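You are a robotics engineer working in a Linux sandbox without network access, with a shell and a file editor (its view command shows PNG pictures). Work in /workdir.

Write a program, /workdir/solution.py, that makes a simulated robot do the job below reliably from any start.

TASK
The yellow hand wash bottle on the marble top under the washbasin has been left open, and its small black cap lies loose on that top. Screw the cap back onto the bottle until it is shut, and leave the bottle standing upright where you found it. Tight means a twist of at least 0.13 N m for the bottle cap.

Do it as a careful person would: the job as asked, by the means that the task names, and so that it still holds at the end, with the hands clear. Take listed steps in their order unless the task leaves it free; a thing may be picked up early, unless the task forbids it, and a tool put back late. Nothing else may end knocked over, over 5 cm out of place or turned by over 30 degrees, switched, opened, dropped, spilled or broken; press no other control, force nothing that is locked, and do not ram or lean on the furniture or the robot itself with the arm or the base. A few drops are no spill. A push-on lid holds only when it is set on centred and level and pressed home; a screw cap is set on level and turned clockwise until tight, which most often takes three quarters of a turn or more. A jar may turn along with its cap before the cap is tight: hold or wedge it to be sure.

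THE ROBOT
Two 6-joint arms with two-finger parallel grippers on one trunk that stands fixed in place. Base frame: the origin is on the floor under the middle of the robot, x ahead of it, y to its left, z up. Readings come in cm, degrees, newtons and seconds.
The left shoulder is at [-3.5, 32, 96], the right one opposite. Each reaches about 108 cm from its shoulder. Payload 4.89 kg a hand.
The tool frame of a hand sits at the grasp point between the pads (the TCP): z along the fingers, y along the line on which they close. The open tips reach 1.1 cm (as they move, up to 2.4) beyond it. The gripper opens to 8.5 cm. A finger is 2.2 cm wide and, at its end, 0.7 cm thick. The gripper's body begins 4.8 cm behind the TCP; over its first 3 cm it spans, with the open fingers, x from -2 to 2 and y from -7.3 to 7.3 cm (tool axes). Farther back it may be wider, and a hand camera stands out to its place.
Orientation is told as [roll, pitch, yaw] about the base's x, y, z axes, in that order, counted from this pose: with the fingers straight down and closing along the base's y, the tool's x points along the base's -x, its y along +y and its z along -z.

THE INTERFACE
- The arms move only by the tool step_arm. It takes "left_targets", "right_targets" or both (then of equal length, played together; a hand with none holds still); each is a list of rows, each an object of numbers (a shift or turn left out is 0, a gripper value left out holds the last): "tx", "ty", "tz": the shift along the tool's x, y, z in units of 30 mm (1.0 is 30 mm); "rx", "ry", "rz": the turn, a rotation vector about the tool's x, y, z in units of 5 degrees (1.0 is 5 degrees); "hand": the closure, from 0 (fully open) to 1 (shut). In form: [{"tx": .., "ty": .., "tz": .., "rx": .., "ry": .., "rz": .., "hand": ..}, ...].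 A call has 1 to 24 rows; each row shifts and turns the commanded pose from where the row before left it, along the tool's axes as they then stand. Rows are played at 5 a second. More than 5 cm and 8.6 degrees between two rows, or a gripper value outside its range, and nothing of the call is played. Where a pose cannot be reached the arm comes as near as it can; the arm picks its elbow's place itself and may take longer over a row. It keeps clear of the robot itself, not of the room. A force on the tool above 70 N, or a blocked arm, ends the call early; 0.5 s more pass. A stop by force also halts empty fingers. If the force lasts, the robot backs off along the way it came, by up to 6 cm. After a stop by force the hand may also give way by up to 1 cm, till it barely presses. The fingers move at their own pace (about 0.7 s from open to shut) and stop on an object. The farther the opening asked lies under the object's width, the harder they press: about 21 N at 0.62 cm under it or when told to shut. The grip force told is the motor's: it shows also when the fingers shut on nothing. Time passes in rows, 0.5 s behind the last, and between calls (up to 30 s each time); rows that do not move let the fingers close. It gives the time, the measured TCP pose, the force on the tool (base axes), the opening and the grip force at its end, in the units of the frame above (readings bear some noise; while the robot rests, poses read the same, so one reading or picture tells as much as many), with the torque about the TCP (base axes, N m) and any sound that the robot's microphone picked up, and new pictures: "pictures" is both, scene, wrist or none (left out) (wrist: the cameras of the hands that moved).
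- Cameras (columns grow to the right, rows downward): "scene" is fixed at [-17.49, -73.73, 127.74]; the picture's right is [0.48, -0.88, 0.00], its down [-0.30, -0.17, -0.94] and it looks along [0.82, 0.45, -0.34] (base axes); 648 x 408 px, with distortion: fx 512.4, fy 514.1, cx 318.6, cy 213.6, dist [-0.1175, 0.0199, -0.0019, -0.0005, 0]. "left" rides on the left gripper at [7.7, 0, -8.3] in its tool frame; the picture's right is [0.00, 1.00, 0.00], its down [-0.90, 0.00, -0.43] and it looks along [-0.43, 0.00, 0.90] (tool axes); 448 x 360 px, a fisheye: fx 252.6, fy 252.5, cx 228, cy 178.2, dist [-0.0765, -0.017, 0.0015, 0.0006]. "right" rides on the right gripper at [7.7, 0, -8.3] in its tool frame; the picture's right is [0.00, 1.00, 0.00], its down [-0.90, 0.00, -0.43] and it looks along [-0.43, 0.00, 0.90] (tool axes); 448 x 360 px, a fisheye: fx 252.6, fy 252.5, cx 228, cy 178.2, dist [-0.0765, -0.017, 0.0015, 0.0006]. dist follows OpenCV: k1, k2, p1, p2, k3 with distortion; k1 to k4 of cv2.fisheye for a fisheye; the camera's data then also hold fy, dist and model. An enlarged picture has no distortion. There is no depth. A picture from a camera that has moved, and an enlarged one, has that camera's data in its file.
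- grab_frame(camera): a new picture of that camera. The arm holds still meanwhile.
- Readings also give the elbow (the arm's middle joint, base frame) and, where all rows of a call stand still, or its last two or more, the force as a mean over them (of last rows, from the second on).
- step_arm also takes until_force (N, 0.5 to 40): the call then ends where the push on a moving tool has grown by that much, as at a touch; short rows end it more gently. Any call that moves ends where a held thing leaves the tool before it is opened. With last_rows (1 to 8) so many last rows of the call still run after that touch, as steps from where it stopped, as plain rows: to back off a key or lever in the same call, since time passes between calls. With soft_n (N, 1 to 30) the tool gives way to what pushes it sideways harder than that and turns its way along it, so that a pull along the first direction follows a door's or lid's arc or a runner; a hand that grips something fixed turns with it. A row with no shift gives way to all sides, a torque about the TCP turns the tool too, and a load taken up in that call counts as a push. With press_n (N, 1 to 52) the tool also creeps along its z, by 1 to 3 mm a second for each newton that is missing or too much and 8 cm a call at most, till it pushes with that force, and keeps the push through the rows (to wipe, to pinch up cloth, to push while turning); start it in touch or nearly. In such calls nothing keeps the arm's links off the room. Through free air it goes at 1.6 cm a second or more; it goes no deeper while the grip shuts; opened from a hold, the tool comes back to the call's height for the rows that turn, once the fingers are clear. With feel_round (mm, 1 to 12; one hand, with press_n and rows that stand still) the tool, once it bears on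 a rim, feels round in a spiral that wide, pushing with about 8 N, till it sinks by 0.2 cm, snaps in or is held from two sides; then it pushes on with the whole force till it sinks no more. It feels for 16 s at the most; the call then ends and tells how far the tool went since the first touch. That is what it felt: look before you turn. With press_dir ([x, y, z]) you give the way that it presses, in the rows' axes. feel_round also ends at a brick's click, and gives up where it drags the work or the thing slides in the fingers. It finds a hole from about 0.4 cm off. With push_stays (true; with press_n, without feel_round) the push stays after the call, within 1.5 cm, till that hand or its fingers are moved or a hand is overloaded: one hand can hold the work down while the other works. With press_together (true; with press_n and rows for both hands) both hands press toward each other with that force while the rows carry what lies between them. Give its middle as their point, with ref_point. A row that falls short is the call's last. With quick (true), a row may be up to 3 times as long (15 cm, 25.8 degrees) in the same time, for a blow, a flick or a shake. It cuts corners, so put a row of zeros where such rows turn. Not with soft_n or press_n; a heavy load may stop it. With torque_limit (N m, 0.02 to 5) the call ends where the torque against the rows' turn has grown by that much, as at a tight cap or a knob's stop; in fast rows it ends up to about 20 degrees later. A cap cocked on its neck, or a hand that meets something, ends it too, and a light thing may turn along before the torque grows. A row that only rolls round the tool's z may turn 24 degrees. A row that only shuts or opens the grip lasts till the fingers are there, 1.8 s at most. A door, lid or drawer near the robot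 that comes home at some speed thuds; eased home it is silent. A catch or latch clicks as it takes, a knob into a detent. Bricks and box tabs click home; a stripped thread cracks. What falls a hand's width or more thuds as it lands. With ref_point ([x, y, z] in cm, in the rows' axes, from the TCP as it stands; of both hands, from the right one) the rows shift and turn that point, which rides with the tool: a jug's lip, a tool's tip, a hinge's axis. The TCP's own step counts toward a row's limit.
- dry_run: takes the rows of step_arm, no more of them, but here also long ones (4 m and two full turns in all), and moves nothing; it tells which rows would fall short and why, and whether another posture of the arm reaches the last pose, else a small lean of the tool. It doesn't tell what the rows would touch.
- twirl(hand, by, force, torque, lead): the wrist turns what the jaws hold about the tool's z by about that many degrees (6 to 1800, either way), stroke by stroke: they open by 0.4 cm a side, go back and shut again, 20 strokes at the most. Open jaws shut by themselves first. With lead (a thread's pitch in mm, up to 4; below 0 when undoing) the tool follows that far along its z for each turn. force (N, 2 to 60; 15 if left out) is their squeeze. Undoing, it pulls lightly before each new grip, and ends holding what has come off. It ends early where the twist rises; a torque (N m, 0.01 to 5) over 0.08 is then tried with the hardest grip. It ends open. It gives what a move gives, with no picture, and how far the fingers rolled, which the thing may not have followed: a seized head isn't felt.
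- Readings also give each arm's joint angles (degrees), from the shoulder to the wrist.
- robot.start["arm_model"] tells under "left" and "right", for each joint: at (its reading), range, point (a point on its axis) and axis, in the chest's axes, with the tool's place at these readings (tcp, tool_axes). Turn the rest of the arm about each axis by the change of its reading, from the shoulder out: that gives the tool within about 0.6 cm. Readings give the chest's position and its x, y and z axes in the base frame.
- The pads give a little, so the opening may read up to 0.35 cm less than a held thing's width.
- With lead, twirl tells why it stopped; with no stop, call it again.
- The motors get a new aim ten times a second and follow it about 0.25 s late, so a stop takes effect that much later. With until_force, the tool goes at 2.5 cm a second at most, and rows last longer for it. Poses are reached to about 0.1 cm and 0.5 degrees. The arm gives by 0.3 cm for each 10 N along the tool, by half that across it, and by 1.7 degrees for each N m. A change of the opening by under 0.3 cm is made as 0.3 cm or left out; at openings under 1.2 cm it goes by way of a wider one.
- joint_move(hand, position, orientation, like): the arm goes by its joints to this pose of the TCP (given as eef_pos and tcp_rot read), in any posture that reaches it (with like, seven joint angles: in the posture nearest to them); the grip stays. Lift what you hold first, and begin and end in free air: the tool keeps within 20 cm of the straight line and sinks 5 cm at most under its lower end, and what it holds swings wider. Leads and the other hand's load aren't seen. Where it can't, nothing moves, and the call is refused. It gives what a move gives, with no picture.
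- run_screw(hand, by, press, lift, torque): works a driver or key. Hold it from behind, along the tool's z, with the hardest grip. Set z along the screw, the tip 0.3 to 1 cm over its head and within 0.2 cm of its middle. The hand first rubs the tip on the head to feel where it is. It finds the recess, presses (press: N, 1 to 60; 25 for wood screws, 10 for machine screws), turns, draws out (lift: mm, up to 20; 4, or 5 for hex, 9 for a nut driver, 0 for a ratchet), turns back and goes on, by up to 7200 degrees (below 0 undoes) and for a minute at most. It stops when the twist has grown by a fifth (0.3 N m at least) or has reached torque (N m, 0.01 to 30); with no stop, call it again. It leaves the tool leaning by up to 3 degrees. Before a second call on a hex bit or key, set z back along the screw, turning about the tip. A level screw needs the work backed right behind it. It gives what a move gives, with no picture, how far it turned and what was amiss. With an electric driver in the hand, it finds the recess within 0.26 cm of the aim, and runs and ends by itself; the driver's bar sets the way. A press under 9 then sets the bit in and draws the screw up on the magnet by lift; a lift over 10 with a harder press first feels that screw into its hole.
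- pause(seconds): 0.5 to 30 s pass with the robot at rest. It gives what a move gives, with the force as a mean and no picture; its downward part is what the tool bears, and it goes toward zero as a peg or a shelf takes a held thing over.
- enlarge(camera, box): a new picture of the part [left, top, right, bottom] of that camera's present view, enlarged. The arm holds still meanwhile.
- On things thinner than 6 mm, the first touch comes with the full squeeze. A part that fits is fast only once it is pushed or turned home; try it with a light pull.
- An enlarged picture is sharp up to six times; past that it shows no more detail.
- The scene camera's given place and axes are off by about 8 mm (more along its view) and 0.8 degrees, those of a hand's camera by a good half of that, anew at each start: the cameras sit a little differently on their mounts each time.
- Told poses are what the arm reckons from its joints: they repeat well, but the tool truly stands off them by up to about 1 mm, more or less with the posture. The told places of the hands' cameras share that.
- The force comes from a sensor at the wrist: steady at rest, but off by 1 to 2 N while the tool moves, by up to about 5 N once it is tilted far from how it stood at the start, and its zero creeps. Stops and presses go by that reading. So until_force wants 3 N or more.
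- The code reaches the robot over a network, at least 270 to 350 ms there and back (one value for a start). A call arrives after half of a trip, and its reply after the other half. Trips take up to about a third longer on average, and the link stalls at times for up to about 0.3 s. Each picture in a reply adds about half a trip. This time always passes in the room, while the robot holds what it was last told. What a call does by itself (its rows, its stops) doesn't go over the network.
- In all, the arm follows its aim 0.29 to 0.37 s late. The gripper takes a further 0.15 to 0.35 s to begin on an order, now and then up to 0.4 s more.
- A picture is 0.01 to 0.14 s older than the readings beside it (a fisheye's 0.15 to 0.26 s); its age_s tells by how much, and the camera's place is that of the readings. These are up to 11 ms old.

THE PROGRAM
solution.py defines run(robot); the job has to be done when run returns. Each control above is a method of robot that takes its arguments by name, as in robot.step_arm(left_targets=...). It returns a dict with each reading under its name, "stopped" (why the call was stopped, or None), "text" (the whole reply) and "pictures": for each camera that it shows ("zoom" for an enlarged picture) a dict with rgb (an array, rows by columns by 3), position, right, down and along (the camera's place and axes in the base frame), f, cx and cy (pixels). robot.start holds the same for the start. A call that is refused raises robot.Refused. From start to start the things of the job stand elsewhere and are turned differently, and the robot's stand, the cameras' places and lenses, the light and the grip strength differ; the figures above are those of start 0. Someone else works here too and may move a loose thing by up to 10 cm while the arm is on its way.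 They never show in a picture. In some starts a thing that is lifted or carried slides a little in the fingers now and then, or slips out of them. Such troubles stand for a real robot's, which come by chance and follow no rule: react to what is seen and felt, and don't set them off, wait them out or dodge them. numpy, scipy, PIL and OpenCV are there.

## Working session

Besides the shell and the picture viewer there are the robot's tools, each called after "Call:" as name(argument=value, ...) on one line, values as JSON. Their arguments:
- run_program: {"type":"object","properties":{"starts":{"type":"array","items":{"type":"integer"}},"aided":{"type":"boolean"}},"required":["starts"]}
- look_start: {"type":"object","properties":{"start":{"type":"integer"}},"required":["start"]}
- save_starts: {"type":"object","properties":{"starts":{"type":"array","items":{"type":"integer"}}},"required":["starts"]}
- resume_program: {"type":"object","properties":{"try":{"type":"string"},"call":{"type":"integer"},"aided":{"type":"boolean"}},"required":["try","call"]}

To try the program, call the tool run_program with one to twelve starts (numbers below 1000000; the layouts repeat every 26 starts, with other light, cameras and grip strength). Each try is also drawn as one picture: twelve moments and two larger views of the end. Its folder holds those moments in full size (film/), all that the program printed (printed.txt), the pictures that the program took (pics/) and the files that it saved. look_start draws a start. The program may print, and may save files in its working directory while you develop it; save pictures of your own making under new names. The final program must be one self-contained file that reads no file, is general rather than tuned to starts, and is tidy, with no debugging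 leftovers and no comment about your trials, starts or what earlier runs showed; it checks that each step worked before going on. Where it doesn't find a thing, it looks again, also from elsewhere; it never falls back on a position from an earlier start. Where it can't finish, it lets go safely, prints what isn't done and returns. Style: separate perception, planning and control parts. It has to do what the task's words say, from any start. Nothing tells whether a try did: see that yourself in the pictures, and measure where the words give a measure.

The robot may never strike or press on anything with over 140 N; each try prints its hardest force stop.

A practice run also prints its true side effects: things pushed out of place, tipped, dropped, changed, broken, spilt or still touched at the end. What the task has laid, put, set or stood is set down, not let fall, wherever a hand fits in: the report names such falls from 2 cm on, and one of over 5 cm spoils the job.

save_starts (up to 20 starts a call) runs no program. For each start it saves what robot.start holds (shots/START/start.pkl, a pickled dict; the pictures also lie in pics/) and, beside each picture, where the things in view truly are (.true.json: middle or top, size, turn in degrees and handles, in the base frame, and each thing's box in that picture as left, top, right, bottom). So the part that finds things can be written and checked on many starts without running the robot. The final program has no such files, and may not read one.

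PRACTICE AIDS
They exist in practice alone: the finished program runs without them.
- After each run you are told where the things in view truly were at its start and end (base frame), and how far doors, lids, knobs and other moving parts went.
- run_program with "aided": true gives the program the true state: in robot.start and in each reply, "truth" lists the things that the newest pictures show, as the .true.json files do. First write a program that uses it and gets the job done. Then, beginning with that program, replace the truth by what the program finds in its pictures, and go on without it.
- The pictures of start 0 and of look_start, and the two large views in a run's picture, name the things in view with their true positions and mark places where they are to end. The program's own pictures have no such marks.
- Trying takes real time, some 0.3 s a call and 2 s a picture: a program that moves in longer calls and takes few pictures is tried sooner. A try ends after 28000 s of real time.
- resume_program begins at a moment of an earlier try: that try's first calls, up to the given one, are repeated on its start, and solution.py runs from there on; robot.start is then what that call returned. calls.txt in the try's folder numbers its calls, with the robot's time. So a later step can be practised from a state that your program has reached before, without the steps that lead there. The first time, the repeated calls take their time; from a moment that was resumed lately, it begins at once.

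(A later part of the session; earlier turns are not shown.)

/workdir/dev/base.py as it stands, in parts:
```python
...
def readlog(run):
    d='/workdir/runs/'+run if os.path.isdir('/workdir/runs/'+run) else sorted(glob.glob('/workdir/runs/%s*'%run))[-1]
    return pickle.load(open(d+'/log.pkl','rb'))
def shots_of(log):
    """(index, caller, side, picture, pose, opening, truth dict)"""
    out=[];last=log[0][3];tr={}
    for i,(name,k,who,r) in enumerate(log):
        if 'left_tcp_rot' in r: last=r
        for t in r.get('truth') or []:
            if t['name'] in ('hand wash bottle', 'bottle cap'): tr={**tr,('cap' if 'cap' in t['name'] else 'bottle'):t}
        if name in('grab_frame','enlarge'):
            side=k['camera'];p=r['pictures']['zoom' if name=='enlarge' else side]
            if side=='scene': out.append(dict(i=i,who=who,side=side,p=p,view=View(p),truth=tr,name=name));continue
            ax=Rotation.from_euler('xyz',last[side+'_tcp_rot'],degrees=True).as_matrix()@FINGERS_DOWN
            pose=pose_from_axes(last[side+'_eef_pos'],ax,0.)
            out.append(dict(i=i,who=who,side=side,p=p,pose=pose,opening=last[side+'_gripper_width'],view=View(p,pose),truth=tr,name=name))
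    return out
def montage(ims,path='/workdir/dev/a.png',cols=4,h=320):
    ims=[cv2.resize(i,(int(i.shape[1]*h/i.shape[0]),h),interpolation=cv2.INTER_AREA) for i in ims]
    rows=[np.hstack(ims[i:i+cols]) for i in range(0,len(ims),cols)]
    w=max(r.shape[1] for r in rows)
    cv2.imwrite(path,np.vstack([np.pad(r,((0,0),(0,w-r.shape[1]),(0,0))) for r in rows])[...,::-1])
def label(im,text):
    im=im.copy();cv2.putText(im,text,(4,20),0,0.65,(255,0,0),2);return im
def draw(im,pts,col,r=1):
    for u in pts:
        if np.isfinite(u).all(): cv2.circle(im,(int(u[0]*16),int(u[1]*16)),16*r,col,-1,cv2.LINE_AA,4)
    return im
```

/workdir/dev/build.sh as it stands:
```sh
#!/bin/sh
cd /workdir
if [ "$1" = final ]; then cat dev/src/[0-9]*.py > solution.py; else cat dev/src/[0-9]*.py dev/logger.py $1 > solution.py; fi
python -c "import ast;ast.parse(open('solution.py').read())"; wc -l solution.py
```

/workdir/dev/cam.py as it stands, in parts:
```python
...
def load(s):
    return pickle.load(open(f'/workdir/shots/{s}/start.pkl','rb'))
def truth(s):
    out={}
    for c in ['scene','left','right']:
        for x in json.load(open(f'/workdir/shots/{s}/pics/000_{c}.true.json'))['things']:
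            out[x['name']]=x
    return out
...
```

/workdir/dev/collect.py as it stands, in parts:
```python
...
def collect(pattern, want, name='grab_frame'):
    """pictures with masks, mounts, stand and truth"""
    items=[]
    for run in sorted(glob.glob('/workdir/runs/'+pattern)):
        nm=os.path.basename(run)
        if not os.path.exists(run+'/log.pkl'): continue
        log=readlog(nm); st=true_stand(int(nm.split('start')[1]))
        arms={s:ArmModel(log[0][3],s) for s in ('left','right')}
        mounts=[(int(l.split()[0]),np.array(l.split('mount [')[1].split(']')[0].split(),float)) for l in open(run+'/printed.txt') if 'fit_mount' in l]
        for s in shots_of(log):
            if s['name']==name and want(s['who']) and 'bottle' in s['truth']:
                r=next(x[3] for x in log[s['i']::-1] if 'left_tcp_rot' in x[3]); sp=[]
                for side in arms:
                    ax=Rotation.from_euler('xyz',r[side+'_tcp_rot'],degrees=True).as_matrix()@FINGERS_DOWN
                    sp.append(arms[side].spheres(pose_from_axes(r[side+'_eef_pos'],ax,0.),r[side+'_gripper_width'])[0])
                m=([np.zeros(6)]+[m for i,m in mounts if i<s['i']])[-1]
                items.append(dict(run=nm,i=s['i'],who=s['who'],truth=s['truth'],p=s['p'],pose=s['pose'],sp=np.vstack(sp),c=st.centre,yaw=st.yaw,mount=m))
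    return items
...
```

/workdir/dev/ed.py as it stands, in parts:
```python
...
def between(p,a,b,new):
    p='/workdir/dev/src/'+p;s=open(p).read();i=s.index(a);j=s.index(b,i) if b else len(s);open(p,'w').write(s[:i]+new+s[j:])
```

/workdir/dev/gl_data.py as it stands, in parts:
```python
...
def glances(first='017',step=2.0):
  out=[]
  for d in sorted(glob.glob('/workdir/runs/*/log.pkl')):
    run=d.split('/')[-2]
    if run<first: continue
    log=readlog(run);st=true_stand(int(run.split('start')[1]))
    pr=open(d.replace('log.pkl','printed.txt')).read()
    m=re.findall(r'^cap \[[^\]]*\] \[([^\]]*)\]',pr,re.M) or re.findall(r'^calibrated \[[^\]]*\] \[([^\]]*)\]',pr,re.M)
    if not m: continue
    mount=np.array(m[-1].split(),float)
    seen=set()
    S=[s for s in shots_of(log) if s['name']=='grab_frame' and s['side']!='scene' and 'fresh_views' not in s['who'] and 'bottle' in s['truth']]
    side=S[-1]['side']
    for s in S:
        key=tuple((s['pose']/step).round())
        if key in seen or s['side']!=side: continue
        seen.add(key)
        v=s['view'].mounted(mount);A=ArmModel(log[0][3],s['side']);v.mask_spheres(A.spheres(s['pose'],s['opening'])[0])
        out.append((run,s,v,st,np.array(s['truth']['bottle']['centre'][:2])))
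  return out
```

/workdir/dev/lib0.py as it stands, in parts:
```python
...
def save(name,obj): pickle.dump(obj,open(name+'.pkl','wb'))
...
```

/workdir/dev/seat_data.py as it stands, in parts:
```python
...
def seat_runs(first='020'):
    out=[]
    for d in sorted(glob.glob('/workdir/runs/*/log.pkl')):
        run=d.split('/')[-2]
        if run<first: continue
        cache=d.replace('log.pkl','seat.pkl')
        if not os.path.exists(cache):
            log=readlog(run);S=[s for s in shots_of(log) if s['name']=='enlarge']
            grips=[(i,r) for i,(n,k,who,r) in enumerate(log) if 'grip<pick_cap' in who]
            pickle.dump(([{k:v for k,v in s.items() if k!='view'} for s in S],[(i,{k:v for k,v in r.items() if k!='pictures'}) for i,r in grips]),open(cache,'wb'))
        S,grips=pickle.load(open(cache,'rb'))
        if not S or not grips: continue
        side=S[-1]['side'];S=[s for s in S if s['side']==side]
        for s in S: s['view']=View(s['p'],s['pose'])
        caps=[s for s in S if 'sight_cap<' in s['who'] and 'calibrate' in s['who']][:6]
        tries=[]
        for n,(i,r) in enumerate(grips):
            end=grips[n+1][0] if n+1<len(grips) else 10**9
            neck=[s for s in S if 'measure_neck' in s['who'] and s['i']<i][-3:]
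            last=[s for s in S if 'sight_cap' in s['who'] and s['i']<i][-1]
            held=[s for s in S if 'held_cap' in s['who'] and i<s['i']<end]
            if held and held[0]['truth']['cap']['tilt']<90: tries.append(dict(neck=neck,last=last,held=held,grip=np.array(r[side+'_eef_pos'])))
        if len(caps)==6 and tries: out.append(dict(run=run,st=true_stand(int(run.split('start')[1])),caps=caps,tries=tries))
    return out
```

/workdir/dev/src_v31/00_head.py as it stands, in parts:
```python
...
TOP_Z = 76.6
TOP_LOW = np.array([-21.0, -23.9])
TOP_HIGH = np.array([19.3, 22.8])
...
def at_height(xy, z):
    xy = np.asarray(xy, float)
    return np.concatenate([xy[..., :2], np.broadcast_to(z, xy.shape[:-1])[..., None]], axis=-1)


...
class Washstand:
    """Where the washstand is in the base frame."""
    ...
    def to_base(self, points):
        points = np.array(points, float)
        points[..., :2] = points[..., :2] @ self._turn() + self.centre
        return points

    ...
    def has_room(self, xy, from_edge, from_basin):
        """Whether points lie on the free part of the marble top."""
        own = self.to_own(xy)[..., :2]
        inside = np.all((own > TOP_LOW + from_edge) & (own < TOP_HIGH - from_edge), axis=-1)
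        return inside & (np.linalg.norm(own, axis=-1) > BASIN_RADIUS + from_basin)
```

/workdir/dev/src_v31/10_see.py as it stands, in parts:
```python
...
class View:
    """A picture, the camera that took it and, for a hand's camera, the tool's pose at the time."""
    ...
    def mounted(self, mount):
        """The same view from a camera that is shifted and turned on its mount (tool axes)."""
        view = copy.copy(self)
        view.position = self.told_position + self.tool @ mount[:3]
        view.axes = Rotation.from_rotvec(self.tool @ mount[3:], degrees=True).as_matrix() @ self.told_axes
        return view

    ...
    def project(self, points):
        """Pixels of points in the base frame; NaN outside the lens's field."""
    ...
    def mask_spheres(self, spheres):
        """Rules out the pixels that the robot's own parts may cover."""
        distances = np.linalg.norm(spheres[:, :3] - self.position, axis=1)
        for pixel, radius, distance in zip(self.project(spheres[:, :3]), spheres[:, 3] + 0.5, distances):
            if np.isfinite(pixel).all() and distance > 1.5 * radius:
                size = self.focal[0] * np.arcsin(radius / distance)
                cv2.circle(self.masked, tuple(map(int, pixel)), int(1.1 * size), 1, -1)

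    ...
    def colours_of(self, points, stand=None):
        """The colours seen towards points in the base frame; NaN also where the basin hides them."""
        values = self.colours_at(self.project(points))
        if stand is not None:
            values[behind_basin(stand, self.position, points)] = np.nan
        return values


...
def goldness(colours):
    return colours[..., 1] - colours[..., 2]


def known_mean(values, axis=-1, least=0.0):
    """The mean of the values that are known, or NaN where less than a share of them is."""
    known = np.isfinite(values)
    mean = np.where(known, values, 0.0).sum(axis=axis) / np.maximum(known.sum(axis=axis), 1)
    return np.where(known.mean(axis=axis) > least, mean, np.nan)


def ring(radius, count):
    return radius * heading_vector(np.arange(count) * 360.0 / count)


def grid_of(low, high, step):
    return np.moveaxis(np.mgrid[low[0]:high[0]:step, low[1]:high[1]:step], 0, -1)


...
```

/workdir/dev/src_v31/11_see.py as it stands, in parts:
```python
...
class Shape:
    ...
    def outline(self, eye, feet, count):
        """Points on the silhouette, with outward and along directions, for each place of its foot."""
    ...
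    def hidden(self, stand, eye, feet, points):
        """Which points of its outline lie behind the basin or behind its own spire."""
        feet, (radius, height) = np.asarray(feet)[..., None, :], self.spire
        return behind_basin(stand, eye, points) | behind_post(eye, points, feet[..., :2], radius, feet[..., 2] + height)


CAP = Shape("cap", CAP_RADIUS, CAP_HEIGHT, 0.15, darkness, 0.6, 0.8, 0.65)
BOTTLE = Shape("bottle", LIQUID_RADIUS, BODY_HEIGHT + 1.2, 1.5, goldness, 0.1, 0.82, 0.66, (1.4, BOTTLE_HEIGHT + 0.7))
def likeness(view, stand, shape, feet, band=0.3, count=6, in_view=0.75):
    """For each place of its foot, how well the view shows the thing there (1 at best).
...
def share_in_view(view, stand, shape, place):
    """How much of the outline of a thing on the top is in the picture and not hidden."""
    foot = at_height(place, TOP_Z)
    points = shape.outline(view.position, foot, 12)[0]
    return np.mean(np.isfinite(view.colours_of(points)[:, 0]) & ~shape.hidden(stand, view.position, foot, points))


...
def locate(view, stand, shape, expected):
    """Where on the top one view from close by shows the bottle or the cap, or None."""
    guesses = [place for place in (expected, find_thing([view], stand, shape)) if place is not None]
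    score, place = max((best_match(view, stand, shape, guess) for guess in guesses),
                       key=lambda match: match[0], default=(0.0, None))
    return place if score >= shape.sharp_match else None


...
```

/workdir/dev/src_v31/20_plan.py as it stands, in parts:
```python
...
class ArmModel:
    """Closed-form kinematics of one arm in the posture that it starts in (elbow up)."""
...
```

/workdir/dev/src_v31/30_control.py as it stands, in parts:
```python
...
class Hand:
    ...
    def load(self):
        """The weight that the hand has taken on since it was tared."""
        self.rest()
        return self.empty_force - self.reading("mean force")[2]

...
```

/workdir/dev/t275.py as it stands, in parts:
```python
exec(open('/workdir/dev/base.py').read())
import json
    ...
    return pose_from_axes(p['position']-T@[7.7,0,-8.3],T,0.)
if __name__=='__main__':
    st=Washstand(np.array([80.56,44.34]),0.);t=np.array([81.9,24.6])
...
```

```bash
cd /workdir; cat > dev/gl2.py <<'EOF'
exec(open('/workdir/dev/base.py').read())
import re,json
def stand_of(n):
    for s in (n%26,n%26+26,n%26+52,n%26+78):
        if os.path.isdir(f'/workdir/shots/{s}'):
            t=truth(s)
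            if 'bottle cap' in t:
                c=np.array(t['bottle cap']['centre']);a=t['bottle cap']['yaw']
                R=Rotation.from_euler('z',a,degrees=True).as_matrix()
                return Washstand((c+R@[15.56,19.34,0])[:2],a)
    return {15:Washstand(np.array([80.56,44.34]),0.)}.get(n%26)
def glance_set(first='017'):
    out=[]
    for d in sorted(glob.glob('/workdir/runs/*/log.pkl')):
        run=d.split('/')[-2]
        if run<first: continue
        cache=d.replace('log.pkl','gl2.pkl')
        if not os.path.exists(cache):
            log=readlog(run);pr=open(d.replace('log.pkl','printed.txt')).read()
            m=re.findall(r'mount \[([^\]]*)\]',pr) or re.findall(r'^cap \[[^\]]*\] \[([^\]]*)\]',pr,re.M) or re.findall(r'^calibrated \[[^\]]*\] \[([^\]]*)\]',pr,re.M)
            A=shots_of(log);Z=[s for s in A if s['name']=='enlarge']
            L=[];seen=set()
            for s in A:
                if s['name']!='grab_frame' or s['side']=='scene' or 'bottle' not in s['truth']: continue
                b=s['truth']['bottle']
                if b.get('tilt',0)>1 or abs(b['centre'][2]-85)>0.2: continue
                capped='cap' in s['truth'] and s['truth']['cap']['centre'][2]>90 and s['opening']>3
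                key=(*(s['pose']/2).round(),capped,*np.round(b['centre'][:2]))
                if key in seen: continue
                seen.add(key)
                mount=np.array(m[-1].split(),float) if m and Z and s['side']==Z[-1]['side'] else np.zeros(6)
                L.append(dict(run=run,i=s['i'],who=s['who'],p=s['p'],pose=s['pose'],mount=mount,capped=capped,t=np.array(b['centre'][:2]),yaw=b['yaw'],
                    cap=np.array(s['truth']['cap']['centre']) if 'cap' in s['truth'] else None,
                    spheres=ArmModel(log[0][3],s['side']).spheres(s['pose'],s['opening'])[0]))
            pickle.dump(L,open(cache,'wb'))
        L=pickle.load(open(cache,'rb'));st=stand_of(int(run.split('start')[1]))
        for s in L:
            s['st']=st;out.append(s)
    return out
def view_of(s):
    v=View(s['p'],s['pose']).mounted(s['mount']);v.mask_spheres(s['spheres']);return v
if __name__=='__main__' and len(sys.argv)==1:
    G=glance_set();print(len(G))
    from collections import Counter
    print(Counter(s['who'].split('<')[2] for s in G))
    print([n for n in range(26) if stand_of(n) is None])
EOF
python dev/gl2.py; sh dev/build.sh
```

```text
633
Counter({'carry_bottle': 255, 'calibrate_from_above': 106, 'cap_yaws': 89, 'set_cap_on': 54, 'measure_neck': 51, 'close_bottle': 27, 'overlook': 15, 'genexpr>': 12, 'fetch_and_set_cap': 10, 'put_bottle_back': 7, 'hover_over_cap': 4, '_toss': 2, 'look_from': 1})
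[14, 24]
1904 solution.py
```

Call:
run_program(starts=[275], aided=true)

```text
start 275: the program ran to its end; ended at 486 s after 235 calls; force stops 0; side effects: none; picture: runs/037_start275/film.png
truly, at the start (base frame, cm): hand wash bottle middle [81.9, 24.6, 85.0], turned 20.0 degrees
truly, at the end (base frame, cm): hand wash bottle middle [81.9, 24.6, 85.0], turned 20.0 degrees; bar of soap middle [63.0, -37.0, 79.0], turned -90.0 degrees; soap dish middle [63.0, -37.0, 77.8], turned -90.0 degrees; sponge middle [59.0, -62.0, 78.2]; bottle cap middle [65.0, 25.0, 77.3], turned 0.0 degrees; open tin of marble wax middle [72.5, -42.5, 78.1], turned -90.0 degrees
truly, parts that move: tap lever turns from 0 (shut) to 48 (open) degrees: 0 at the start, 0 to 0 on the way, 0 at the end; temperature knob turns from -45 (shut) to 45 (open) degrees: 0 at the start, 0 to 0 on the way, 0 at the end; vanity drawer slides from 0 (shut) to 300 (open) mm: 0 at the start, 0 to 0 on the way, 0 at the end
52  0.01  0.06 -0.03] 0.008
  33 fit_mount cap [65.02 24.94] mount [-0.06  0.34  0.62  0.19 -0.04  0.16] 0.013
  36 glance ['bottle', 'cap'] [82.042 27.014] [65.19  24.975]
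  45 measure_bottle None [81.9 24.6]
Setback: the bottle's neck could not be measured.
  54 examine_cap (array([65.066, 24.929]), array([0., 0., 1.])) true [65.  25.  77.3  0. ]
  57 glance ['bottle', 'cap'] [81.465 26.889] [65.167 24.929]
  66 measure_bottle None [81.9 24.6]
Setback: the bottle's neck could not be measured.
  75 examine_cap (array([65.049, 24.971]), array([0., 0., 1.])) true [65.  25.  77.3  0. ]
  78 glance ['bottle', 'cap'] [81.526 26.885] [65.176 24.962]
  87 measure_bottle None [81.9 24.6]
Setback: the bottle's neck could not be measured.
  96 examine_cap (array([65.058, 24.97 ]), array([0., 0., 1.])) true [65.  25.  77.3  0. ]
  99 glance ['bottle', 'cap'] [81.526 26.885] [65.185 24.962]
  108 measure_bottle None [81.9 24.6]
Setback: the bottle's neck could not be measured.
  117 examine_cap (array([65.042, 24.973]), array([0., 0., 1.])) true [65.  25.  77.3  0. ]
  120 glance ['bottle', 'cap'] [81.564 26.91 ] [65.177 24.973]
  129 measure_bottle None [81.9 24.6]
Setback: the bottle's neck could not be measured.
  138 examine_cap (array([65.057, 24.956]), array([0., 0., 1.])) true [65.  25.  77.3  0. ]
  141 glance ['bottle', 'cap'] [81.583 26.9  ] [65.17  24.948]
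  150 measure_bottle None [81.9 24.6]
Setback: the bottle's neck could not be measured.
  159 examine_cap (array([65.06 , 24.967]), array([0., 0., 1.])) true [65.  25.  77.3  0. ]
  162 glance ['bottle', 'cap'] [81.526 26.885] [65.187 24.959]
  171 measure_bottle None [81.9 24.6]
Setback: the bottle's neck could not be measured.
  180 examine_cap (array([65.031, 24.934]), array([0., 0., 1.])) true [65.  25.  77.3  0. ]
  183 glance ['bottle', 'cap'] [81.526 26.885] [65.174 24.986]
  192 measure_bottle None [81.9 24.6]
Setback: the bottle's neck could not be measured.
  201 examine_cap (array([65.053, 24.941]), array([0., 0., 1.])) true [65.  25.  77.3  0. ]
  204 glance ['bottle', 'cap'] [81.591 26.885] [65.196 24.95 ]
  213 measure_bottle None [81.9 24.6]
Setback: the bottle's neck could not be measured.
  222 examine_cap (array([65.072, 24.99 ]), array([0., 0., 1.])) true [65.  25.  77.3  0. ]
  225 glance ['bottle', 'cap'] [81.526 26.885] [65.147 24.945]
  234 measure_bottle None [81.9 24.6]
Setback: the bottle's neck could not be measured.
Not done: the cap is not on the bottle.
calls 236 time 486.1
```

```bash
cd /workdir; cat > dev/margin.py <<'EOF'
exec(open('/workdir/dev/gl2.py').read().split("if __name__")[0])
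def smap(view,st,near,like,reach=4.0,step=0.16):
    places=near+grid_of([-reach]*2,[reach]*2,step).reshape(-1,2)
    pixel=np.linalg.norm(at_height(near,TOP_Z)-view.position)/view.focal[0]
    return places,like(view,st,BOTTLE,at_height(places,TOP_Z),max(0.1,1.5*pixel/BOTTLE.radius),12,0.3)
def margins(G,like):
    R=[]
    for s in G:
        v=view_of(s);P,S=smap(v,s['st'],s['t'],like);d=np.linalg.norm(P-s['t'],axis=1)
        best=P[S>S.max()-0.01].mean(0)
        R.append((S[d<0.8].max(),S[d>1.3].max(),np.linalg.norm(best-s['t']),share_in_view(v,s['st'],BOTTLE,s['t']),np.linalg.norm(v.position[:2]-s['t']),*(P[d>1.3][S[d>1.3].argmax()]-s['t'])))
    return np.array(R)
def report(G,R,n=25):
    ok=R[:,3]>0.4
    m=R[:,0]-R[:,1]
    print('n',ok.sum(),'margin pct',np.percentile(m[ok],[0,1,5,25,50]),'true pct',np.percentile(R[ok,0],[0,1,5,25,50]),'err pct',np.percentile(R[ok,2],[50,90,99,100]))
    for k in np.argsort(np.where(ok,m,9))[:n]:
        s=G[k];print(k,s['run'],s['i'],s['who'].split('<')[2][:12],int(s['capped']),s['yaw'],R[k])
if __name__=='__main__':
    G=glance_set();t=time.time();R=margins(G,likeness);np.save('/tmp/R0.npy',R);report(G,R,40);print(time.time()-t)
EOF
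python dev/margin.py
```

```text
n 608 margin pct [-0.08  0.03  0.09  0.2   0.26] true pct [0.71 0.76 0.81 0.86 0.91] err pct [0.16 0.33 0.82 2.42]
638 037_start275 78 measure_neck 0 20.0 [ 0.76  0.84  2.42  0.88  7.63 -0.32  2.4 ]
636 037_start275 36 measure_neck 0 20.0 [ 0.77  0.82  2.42  0.88  7.53 -0.32  2.4 ]
20 019_start2 102 genexpr> 1 43.0 [ 0.98  0.97  1.22  0.75 23.23  1.28  0.64]
307 024_start64 126 set_cap_on 0 -94.0 [0.82 0.82 1.29 0.81 7.57 2.56 0.16]
47 019_start5 28 genexpr> 0 -10.0 [ 1.    1.    0.6   0.6  67.75 -1.28 -0.48]
576 033_start39 29 carry_bottle 0 -101.0 [ 0.85  0.84  1.01  0.88 12.93 -1.28  0.32]
635 037_start275 23 cap_yaws 0 20.0 [0.78 0.75 0.18 0.88 6.79 1.44 1.44]
247 023_start38 18 calibrate_fr 0 -94.0 [0.87 0.84 0.36 0.88 7.06 0.64 2.56]
217 022_start32 5 calibrate_fr 0 -120.0 [ 0.87  0.84  0.    0.85 10.87  3.52 -0.32]
536 029_start131 7 calibrate_fr 0 117.0 [0.86 0.83 0.08 0.88 6.99 0.8  2.08]
430 027_start109 137 carry_bottle 1 -14.0 [0.82 0.77 0.08 0.88 7.44 0.96 1.92]
32 019_start2 201 genexpr> 1 43.0 [ 0.98  0.93  0.81  0.79 21.67  1.28  0.32]
25 019_start2 143 genexpr> 1 43.0 [ 0.98  0.93  0.91  0.79 21.82  1.28  0.32]
309 024_start64 179 carry_bottle 1 -99.0 [0.76 0.7  0.08 0.62 7.33 0.32 1.92]
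302 024_start64 21 cap_yaws 0 -94.0 [0.91 0.86 0.08 0.88 7.11 0.64 2.08]
481 028_start116 20 calibrate_fr 0 -94.0 [0.87 0.81 0.16 0.88 7.4  0.8  2.24]
96 020_start6 5 calibrate_fr 0 -120.0 [ 0.81  0.74  0.08  0.88 11.2   3.68 -0.64]
423 027_start109 23 carry_bottle 0 -10.0 [0.85 0.78 0.18 0.88 7.46 0.96 1.92]
184 021_start8 23 calibrate_fr 0 36.0 [ 0.93  0.86  0.45  0.48 11.58 -0.8   1.12]
369 026_start90 20 calibrate_fr 0 -94.0 [0.89 0.81 0.08 0.88 7.74 0.64 2.4 ]
539 029_start131 36 measure_neck 0 117.0 [ 0.84  0.76  0.    0.88  7.83 -0.32  2.4 ]
142 021_start12 18 calibrate_fr 0 -94.0 [0.91 0.83 0.   0.88 7.41 0.64 2.24]
97 020_start6 17 calibrate_fr 0 -120.0 [0.87 0.79 0.18 0.88 9.07 2.72 0.64]
385 027_start104 78 measure_neck 0 -103.0 [0.77 0.69 0.18 0.88 7.44 0.8  1.44]
118 021_start1 21 cap_yaws 0 117.0 [0.91 0.82 0.16 0.88 7.09 0.8  2.4 ]
543 029_start131 164 measure_neck 0 117.0 [ 0.86  0.77  0.    0.88  7.73 -0.16  2.08]
263 023_start54 37 carry_bottle 0 44.0 [0.72 0.64 0.08 0.56 7.29 0.32 1.76]
299 024_start53 233 carry_bottle 1 111.0 [0.84 0.75 0.16 0.88 7.44 0.16 2.4 ]
297 024_start53 147 cap_yaws 0 117.0 [ 0.75  0.67  0.08  0.85 11.58  2.24  2.4 ]
86 020_start5 5 calibrate_fr 0 -10.0 [0.8  0.71 0.36 0.62 8.47 2.24 2.88]
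295 024_start53 34 measure_neck 0 117.0 [0.85 0.76 0.   0.88 7.25 0.   1.92]
252 023_start53 5 calibrate_fr 0 117.0 [ 0.77  0.68  0.11  0.88 11.23  1.92  2.56]
255 023_start53 34 measure_neck 0 117.0 [ 0.85  0.76  0.08  0.88  7.27 -0.16  1.92]
254 023_start53 21 cap_yaws 0 117.0 [ 0.76  0.67  0.    0.88 11.55  2.08  2.56]
422 027_start109 20 calibrate_fr 0 -10.0 [ 0.73  0.63  0.18  0.83 10.86  3.04  2.08]
29 019_start2 172 genexpr> 1 43.0 [ 0.98  0.88  0.82  0.79 21.84  1.44  0.  ]
292 024_start53 5 calibrate_fr 0 117.0 [ 0.77  0.67  0.    0.88 11.3   1.92  2.4 ]
435 028_start110 47 cap_yaws 0 -120.0 [ 0.83  0.73  0.29  0.88 11.25  3.36 -0.96]
383 027_start104 63 carry_bottle 0 -103.0 [0.78 0.68 0.16 0.88 7.22 0.96 1.28]
294 024_start53 21 cap_yaws 0 117.0 [0.86 0.76 0.   0.88 6.85 1.44 1.6 ]
58.23097491264343
```

```bash
cd /workdir; cat > dev/m2.py <<'EOF'
exec(open('/workdir/dev/margin.py').read().split("\nif __name__=='__main__':\n    G=")[0])
G=glance_set();R=np.load('/tmp/R0.npy')
ok=R[:,3]>0.4
out=[]
for s,r in zip(G,R):
    v=view_of(s);row=[]
    for t in (s['t'],s['t']+r[5:7]):
        foot=at_height(t,TOP_Z)
        pts,(o,_)=BOTTLE.outline(v.position,foot,12)
        pixel=np.linalg.norm(foot-v.position)/v.focal[0];band=max(0.1,1.5*pixel/2.3)
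        i,u=(v.colours_of(pts+side*band*2.3*o) for side in(-1,1))
        c=goldness(i-u);c[BOTTLE.hidden(s['st'],v.position,foot,pts)]=np.nan
        row+=list(known_mean(c.reshape(4,-1)))
        # shoulder ring
        rg=at_height(t+ring(1.8,24),TOP_Z+12.7);g=goldness(v.colours_of(rg));g[BOTTLE.hidden(s['st'],v.position,foot,rg)]=np.nan
        g=g-np.nanmedian(goldness(u))
        row+=[np.nanmin(g) if np.isfinite(g).any() else np.nan]
    out.append(row)
out=np.array(out)
for name,sel in (('all',ok),('thin',ok&(R[:,0]-R[:,1]<0.12))):
    print(name,sel.sum());print(np.nanpercentile(out[sel],[0,1,10,50,90,100],axis=0))
m=R[:,0]-R[:,1]
ims=[]
for k in np.argsort(np.where(ok,m,9))[:24]:
    s=G[k];v=view_of(s);im=cv2.resize(s['p']['rgb'],None,fx=3,fy=3,interpolation=cv2.INTER_CUBIC)
    for t,col in ((s['t'],(0,255,0)),(s['t']+R[k,5:7],(255,0,0))): draw(im,v.project(BOTTLE.outline(v.position,at_height(t,TOP_Z),20)[0])*3+1,col,1)
    c=(v.project(at_height(s['t'],TOP_Z+9))*3).astype(int);im=np.pad(im,((220,220),(220,220),(0,0)))
    ims.append(label(im[c[1]:c[1]+440,c[0]:c[0]+440],'%d %s'%(k,s['run'])))
montage(ims,cols=6,h=320)
EOF
python dev/m2.py 2>&1 | grep -v Warn
```

```text
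  g=g-np.nanmedian(goldness(u))
all 608
[[ 0.03  0.03  0.03 -0.04 -0.07 -0.01 -0.01 -0.04 -0.   -0.38]
 [ 0.04  0.05  0.06  0.    0.02  0.    0.03 -0.01  0.   -0.25]
 [ 0.07  0.09  0.12  0.04  0.17  0.03  0.09 -0.    0.04 -0.15]
 [ 0.1   0.13  0.18  0.1   0.23  0.06  0.12  0.01  0.1  -0.11]
 [ 0.12  0.18  0.22  0.14  0.28  0.09  0.15  0.05  0.13 -0.03]
 [ 0.18  0.24  0.31  0.33  0.32  0.19  0.24  0.23  0.21  0.29]]
thin 48
[[ 0.04  0.07  0.04  0.   -0.04  0.05  0.07 -0.01 -0.   -0.18]
 [ 0.04  0.07  0.06  0.01 -0.04  0.06  0.08 -0.01  0.01 -0.17]
 [ 0.06  0.08  0.1   0.04  0.09  0.07  0.09 -0.    0.09 -0.14]
 [ 0.09  0.1   0.14  0.09  0.23  0.09  0.11  0.01  0.12 -0.11]
 [ 0.11  0.14  0.19  0.13  0.27  0.1   0.15  0.08  0.14  0.08]
 [ 0.16  0.17  0.2   0.27  0.3   0.17  0.19  0.16  0.14  0.25]]
```

View /workdir/dev/a.png

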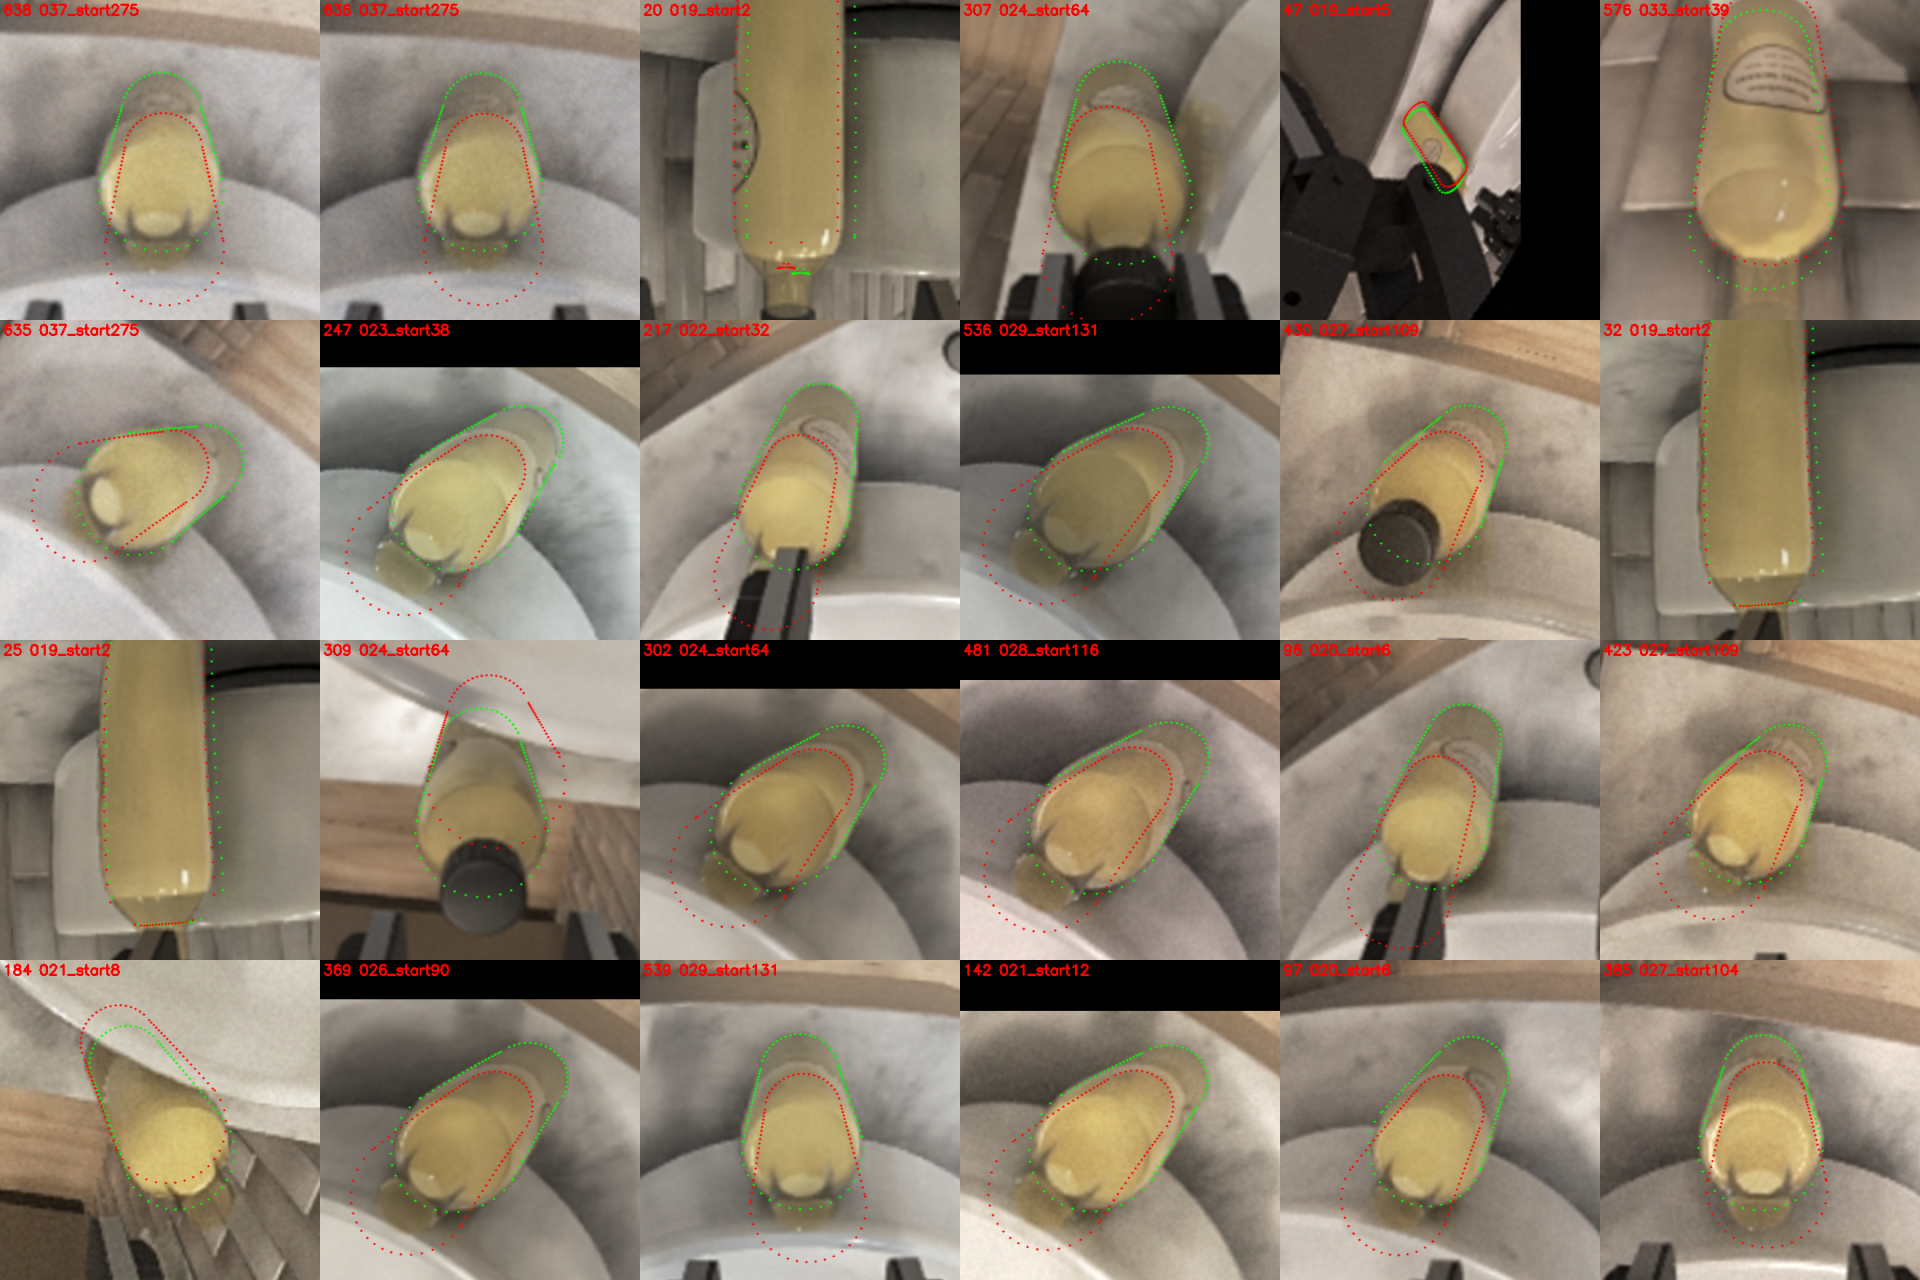

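```bash
cd /workdir; cat > dev/m3.py <<'EOF'
exec(open('/workdir/dev/margin.py').read().split("\nif __name__=='__main__':\n    G=")[0])
G=glance_set();D=[]
for s in G:
    v=view_of(s);st=s['st']
    P=s['t']+grid_of([-4.]*2,[4.01]*2,0.2).reshape(-1,2);feet=at_height(P,TOP_Z)
    pixel=np.linalg.norm(at_height(s['t'],TOP_Z)-v.position)/v.focal[0];band=max(0.1,1.5*pixel/2.3)
    pts,(o,_)=BOTTLE.outline(v.position,feet,12)
    i,u=(goldness(v.colours_of(pts+side*band*2.3*o)) for side in(-1,1))
    hid=BOTTLE.hidden(st,v.position,feet,pts);i[hid]=np.nan;u[hid]=np.nan
    rg=feet[:,None]+at_height(ring(1.8,12),12.4);g=goldness(v.colours_of(rg));g[BOTTLE.hidden(st,v.position,feet,rg)]=np.nan
    D.append(dict(i=i.astype(np.float16),u=u.astype(np.float16),g=g.astype(np.float16),room=stand_gap if 0 else (np.linalg.norm(P-st.centre,axis=1)-20).astype(np.float16),
       share=share_in_view(v,st,BOTTLE,s['t']),name='%s %d %s %d'%(s['run'],s['i'],s['who'].split('<')[2][:12],s['capped']),cal=bool(s['mount'].any())))
pickle.dump(D,open('/tmp/D.pkl','wb'))
EOF
python dev/m3.py
cat > dev/m4.py <<'EOF'
exec(open('/workdir/dev/base.py').read())
import warnings;warnings.simplefilter('ignore')
D=[d for d in pickle.load(open('/tmp/D.pkl','rb')) if d['share']>0.4 and d['name']>'021']
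P=grid_of([-4.]*2,[4.01]*2,0.2).reshape(-1,2);dist=np.linalg.norm(P,axis=1)
def base(d,w=np.ones(48)):
    c=np.clip((d['i'].astype('f4')-d['u'])/0.1,-1,1);k=np.isfinite(c)
    return (np.where(k,c,0)*w).sum(1)/np.maximum((k*w).sum(1),0.3*w.sum())
def topw(k): return lambda d:base(d,np.repeat([1,1,k,1],12))
def face_out(d):
    g=d['g'].astype('f4')-known_mean(d['u'].astype('f4'))[:,None]
    return np.nan_to_num(known_mean(1-np.clip(g/0.1,0,1)))
def face_self(d,a=1.5):
    g=d['g'].astype('f4');g=np.nanmax(g,axis=1)[:,None]-g
    return np.nan_to_num(known_mean(np.clip(g/0.1-a,0,1)))
def face_in(d):
    g=d['g'].astype('f4')-known_mean(d['i'].astype('f4'))[:,None]
    return np.nan_to_num(known_mean(np.clip(-g/0.1-0.5,0,1)))
V={'base':base,'room':lambda d:np.where(d['room']>-0.8,base(d),0),'top2':topw(2),'top3':topw(3),
   'out':lambda d:base(d)-face_out(d),'out*':lambda d:base(d)*(1-face_out(d)),'self':lambda d:base(d)-face_self(d),'in':lambda d:base(d)-face_in(d),
   'out+room':lambda d:np.where(d['room']>-0.8,base(d)-face_out(d),0)}
for n,f in V.items():
    R=[]
    for d in D:
        S=f(d);R.append((S[dist<0.8].max(),S[dist>1.3].max(),np.linalg.norm(P[S>S.max()-0.01].mean(0))))
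    R=np.array(R);m=R[:,0]-R[:,1]
    print('%-9s'%n,'margin',np.percentile(m,[0,1,5,25,50]),'true',np.percentile(R[:,0],[0,1,5,25,50]),'err',np.percentile(R[:,2],[50,90,99,100]))
    print('     ',[(D[k]['name'],round(float(m[k]),2)) for k in np.argsort(m)[:4]])
EOF
python dev/m4.py
```

```text
base      margin [-0.03  0.03  0.1   0.2   0.25] true [0.71 0.76 0.8  0.86 0.9 ] err [0.2  0.3  0.71 2.42]
      [('037_start275 78 measure_neck 0', -0.03), ('037_start275 36 measure_neck 0', -0.02), ('024_start64 126 set_cap_on 0', 0.0), ('023_start38 18 calibrate_fr 0', 0.02)]
room      margin [0.   0.09 0.17 0.24 0.3 ] true [0.71 0.76 0.8  0.86 0.9 ] err [0.2  0.3  0.63 1.3 ]
      [('024_start64 126 set_cap_on 0', 0.0), ('033_start39 29 carry_bottle 0', 0.03), ('027_start104 78 measure_neck 0', 0.08), ('021_start8 23 calibrate_fr 0', 0.08)]
top2      margin [-0.03  0.07  0.15  0.26  0.3 ] true [0.74 0.77 0.81 0.87 0.91] err [0.2  0.3  0.72 1.3 ]
      [('033_start39 29 carry_bottle 0', -0.03), ('037_start275 78 measure_neck 0', -0.0), ('024_start64 126 set_cap_on 0', 0.0), ('037_start275 36 measure_neck 0', 0.01)]
top3      margin [-0.07  0.09  0.19  0.27  0.33] true [0.74 0.78 0.82 0.88 0.92] err [0.2  0.3  0.63 1.02]
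      [('033_start39 29 carry_bottle 0', -0.07), ('024_start64 126 set_cap_on 0', 0.01), ('037_start275 78 measure_neck 0', 0.02), ('037_start275 36 measure_neck 0', 0.03)]
out       margin [0.03 0.15 0.24 0.36 0.45] true [0.7  0.75 0.8  0.86 0.9 ] err [0.2  0.3  0.63 1.02]
      [('033_start39 29 carry_bottle 0', 0.03), ('022_start32 5 calibrate_fr 0', 0.08), ('021_start8 23 calibrate_fr 0', 0.08), ('021_start10 119 carry_bottle 1', 0.12)]
out*      margin [0.03 0.14 0.24 0.33 0.41] true [0.7  0.75 0.8  0.86 0.9 ] err [0.2  0.3  0.63 1.02]
      [('033_start39 29 carry_bottle 0', 0.03), ('022_start32 5 calibrate_fr 0', 0.08), ('021_start8 23 calibrate_fr 0', 0.08), ('021_start10 119 carry_bottle 1', 0.12)]
self      margin [0.03 0.11 0.2  0.31 0.4 ] true [0.71 0.75 0.8  0.86 0.9 ] err [0.2  0.3  0.63 1.02]
      [('033_start39 29 carry_bottle 0', 0.03), ('022_start32 5 calibrate_fr 0', 0.08), ('021_start8 23 calibrate_fr 0', 0.08), ('027_start109 137 carry_bottle 1', 0.09)]
in        margin [0.03 0.13 0.22 0.32 0.41] true [0.71 0.75 0.8  0.86 0.9 ] err [0.2  0.3  0.63 1.02]
      [('033_start39 29 carry_bottle 0', 0.03), ('022_start32 5 calibrate_fr 0', 0.08), ('021_start8 23 calibrate_fr 0', 0.08), ('037_start275 36 measure_neck 0', 0.1)]
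out+room  margin [0.03 0.18 0.26 0.38 0.48] true [0.7  0.75 0.8  0.86 0.9 ] err [0.2  0.3  0.63 1.02]
      [('033_start39 29 carry_bottle 0', 0.03), ('021_start8 23 calibrate_fr 0', 0.08), ('021_start10 119 carry_bottle 1', 0.12), ('021_start8 39 carry_bottle 0', 0.14)]
```

```bash
cd /workdir; cat > /tmp/e.py <<'EOF'
exec(open('/workdir/dev/ed.py').read())
between('11_see','def best_match(','def locate(','''def blank_share(view, stand, shape, feet):
    """For each place of its foot, how much of the thing's upper face would look like its surroundings."""
    face = feet[..., None, :] + at_height(ring(0.78 * shape.radius, 12), shape.height - shape.rounding)
    points, (outward, _) = shape.outline(view.position, feet, 6)
    around = known_mean(shape.feature(view.colours_of(points + 0.2 * shape.radius * outward, stand)))
    filled = np.clip((shape.feature(view.colours_of(face)) - around[..., None]) / shape.contrast, 0.0, 1.0)
    filled[shape.hidden(stand, view.position, feet, face)] = np.nan
    return np.nan_to_num(1.0 - known_mean(filled))


def best_match(view, stand, shape, near, radii=1.4):
    """The highest sharp-edged likeness within so many radii of a place on the top, and where it is."""
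    reach = radii * shape.radius
    feet = at_height(near + grid_of([-reach] * 2, [reach] * 2, 0.056 * shape.radius).reshape(-1, 2), TOP_Z)
    pixel = np.linalg.norm(at_height(near, TOP_Z) - view.position) / view.focal[0]
    scores = likeness(view, stand, shape, feet, max(0.1, 1.5 * pixel / shape.radius), 12, 0.3)
    scores = (scores - blank_share(view, stand, shape, feet)) * stand.has_room(feet, -3.0, shape.radius - 1.5)
    return scores.max(), feet[scores > scores.max() - 0.01, :2].mean(axis=0)


''')
EOF
cat dev/ed.py; python /tmp/e.py; sed -n '/^def blank_share/,/^def spot_fallen/p' dev/src/11_see.py
cat > dev/m5.py <<'EOF'
exec(open('/workdir/dev/gl2.py').read().split("if __name__")[0])
import warnings;warnings.simplefilter('ignore')
G=[s for s in glance_set('021')];R=[];C=[];t0=time.time()
for s in G:
    v=view_of(s);st=s['st'];t=s['t']
    sc,pl=best_match(v,st,BOTTLE,t);bl=blank_share(v,st,BOTTLE,at_height(pl[None],TOP_Z))[0]
    # elsewhere on the top
    grid=st.to_base(grid_of(TOP_LOW,TOP_HIGH,0.25).reshape(-1,2));grid=grid[st.has_room(grid,1.0,0.9)&(np.linalg.norm(grid-t,axis=1)>1.5)&(np.linalg.norm(grid-t,axis=1)<12)]
    feet=at_height(grid,TOP_Z);pixel=np.linalg.norm(at_height(t,TOP_Z)-v.position)/v.focal[0]
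    f=likeness(v,st,BOTTLE,feet,max(0.1,1.5*pixel/2.3),12,0.3)-blank_share(v,st,BOTTLE,feet)
    R.append((share_in_view(v,st,BOTTLE,t),sc,bl,np.linalg.norm(pl-t),f.max()))
    if s['cap'] is not None and abs(s['cap'][2]-77.3)<0.1 and 'set_cap_on' not in s['who']:
        c=s['cap'][:2];sc,pl=best_match(v,st,CAP,c)
        C.append((share_in_view(v,st,CAP,c),sc,blank_share(v,st,CAP,at_height(pl[None],TOP_Z))[0],np.linalg.norm(pl-c),len(R)-1))
R=np.array(R);C=np.array(C);q=[0,1,5,50,95,99,100]
print(time.time()-t0)
print('bottle: share score blank err false');print(np.percentile(R[R[:,0]>0.4],q,axis=0))
print('cap',len(C));print(np.percentile(C[C[:,0]>0.6],q,axis=0))
for k in np.argsort(R[:,1])[:12]: print(G[k]['run'],G[k]['i'],G[k]['who'].split('<')[2],R[k])
for k in np.argsort(-R[:,4])[:8]: print('false',G[k]['run'],G[k]['i'],G[k]['who'].split('<')[2],R[k])
C=C[C[:,0]>0.6]
for r in C[np.argsort(C[:,1])[:10]]: k=int(r[4]);print('cap',G[k]['run'],G[k]['i'],G[k]['who'].split('<')[2],r)
EOF
python dev/m5.py
```

```text
def sub(p,a,b,n=1):
    p='/workdir/dev/src/'+p;s=open(p).read();assert s.count(a)==n,(p,a,s.count(a));open(p,'w').write(s.replace(a,b))
def between(p,a,b,new):
    p='/workdir/dev/src/'+p;s=open(p).read();i=s.index(a);j=s.index(b,i) if b else len(s);open(p,'w').write(s[:i]+new+s[j:])Traceback (most recent call last):
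  File "/tmp/e.py", line 2, in <module>
    between('11_see','def best_match(','def locate(','''def blank_share(view, stand, shape, feet):
    ~~~~~~~^^^^^^^^^^^^^^^^^^^^^^^^^^^^^^^^^^^^^^^^^^^^^^^^^^^^^^^^^^^^^^^^^^^^^^^^^^^^^^^^^^^^^^^
        """For each place of its foot, how much of the thing's upper face would look like its surroundings."""
        ^^^^^^^^^^^^^^^^^^^^^^^^^^^^^^^^^^^^^^^^^^^^^^^^^^^^^^^^^^^^^^^^^^^^^^^^^^^^^^^^^^^^^^^^^^^^^^^^^^^^^^
    ...<17 lines>...
    
    
    ''')
    ^^^^
  File "<string>", line 4, in between
FileNotFoundError: [Errno 2] No such file or directory: '/workdir/dev/src/11_see'
Traceback (most recent call last):
  File "/workdir/dev/m5.py", line 6, in <module>
    sc,pl=best_match(v,st,BOTTLE,t);bl=blank_share(v,st,BOTTLE,at_height(pl[None],TOP_Z))[0]
                                       ^^^^^^^^^^^
NameError: name 'blank_share' is not defined
```

```bash
cd /workdir; sed -i "s/between('11_see'/between('11_see.py'/" /tmp/e.py; python /tmp/e.py; python dev/m5.py
```

```text
246.32699823379517
bottle: share score blank err false
[[ 0.42  0.71  0.    0.   -0.17]
 [ 0.52  0.76  0.    0.   -0.09]
 [ 0.79  0.81  0.    0.04  0.07]
 [ 0.88  0.91  0.    0.14  0.36]
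 [ 0.88  0.99  0.    0.39  0.63]
 [ 0.92  1.    0.    0.61  0.7 ]
 [ 0.92  1.    0.07  1.06  0.82]]
cap 351
[[  0.6    0.31   0.     0.02   0.  ]
 [  0.9    0.5    0.     0.04   4.19]
 [  1.     0.7    0.     0.08  28.75]
 [  1.     1.     0.     0.22 238.5 ]
 [  1.     1.     0.19   0.47 500.05]
 [  1.     1.     0.27   0.72 530.81]
 [  1.     1.     0.36   1.   534.  ]]
027_start109 27 carry_bottle [0.15 0.53 0.   0.33 0.16]
028_start114 27 carry_bottle [0.15 0.55 0.   0.27 0.33]
027_start107 27 carry_bottle [0.17 0.56 0.   0.09 0.25]
033_start29 27 carry_bottle [0.17 0.56 0.   0.1  0.24]
021_start10 25 carry_bottle [0.15 0.56 0.   0.2  0.29]
027_start106 27 carry_bottle [0.19 0.62 0.   0.06 0.21]
027_start106 126 carry_bottle [0.23 0.67 0.   0.13 0.25]
027_start107 119 carry_bottle [0.21 0.69 0.   0.26 0.34]
026_start39 41 carry_bottle [0.88 0.71 0.07 0.06 0.32]
023_start54 37 carry_bottle [0.56 0.72 0.   0.06 0.27]
027_start109 20 calibrate_from_above [0.83 0.74 0.   0.18 0.29]
024_start64 188 carry_bottle [0.62 0.74 0.   0.   0.27]
false 021_start8 39 carry_bottle [0.48 1.   0.   0.37 0.82]
false 021_start8 23 calibrate_from_above [0.48 0.93 0.   0.46 0.75]
false 021_start10 119 carry_bottle [0.42 0.91 0.   0.26 0.75]
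false 028_start137 6 close_bottle [0.88 0.99 0.   0.29 0.74]
false 034_start74 39 close_bottle [0.88 0.97 0.   0.39 0.73]
false 034_start44 51 carry_bottle [0.4  0.97 0.   0.27 0.73]
false 034_start44 139 close_bottle [0.79 0.95 0.   0.18 0.7 ]
false 034_start44 37 close_bottle [0.58 1.   0.   0.18 0.69]
cap 022_start28 37 cap_yaws [  1.     0.31   0.36   0.26 103.  ]
cap 025_start60 5 calibrate_from_above [  1.     0.45   0.34   0.21 207.  ]
cap 023_start58 20 cap_yaws [  1.     0.46   0.26   0.32 165.  ]
cap 023_start58 17 calibrate_from_above [  1.     0.5    0.27   0.3  164.  ]
cap 033_start48 49 cap_yaws [  1.     0.52   0.34   0.12 483.  ]
cap 026_start78 42 cap_yaws [  1.     0.56   0.22   0.31 256.  ]
cap 023_start58 5 calibrate_from_above [  1.     0.57   0.18   0.34 163.  ]
cap 023_start58 71 fetch_and_set_cap [  1.     0.62   0.14   0.39 167.  ]
cap 023_start54 74 cap_yaws [  1.     0.63   0.21   0.07 160.  ]
cap 022_start32 17 calibrate_from_above [  1.     0.64   0.22   0.19 112.  ]
```

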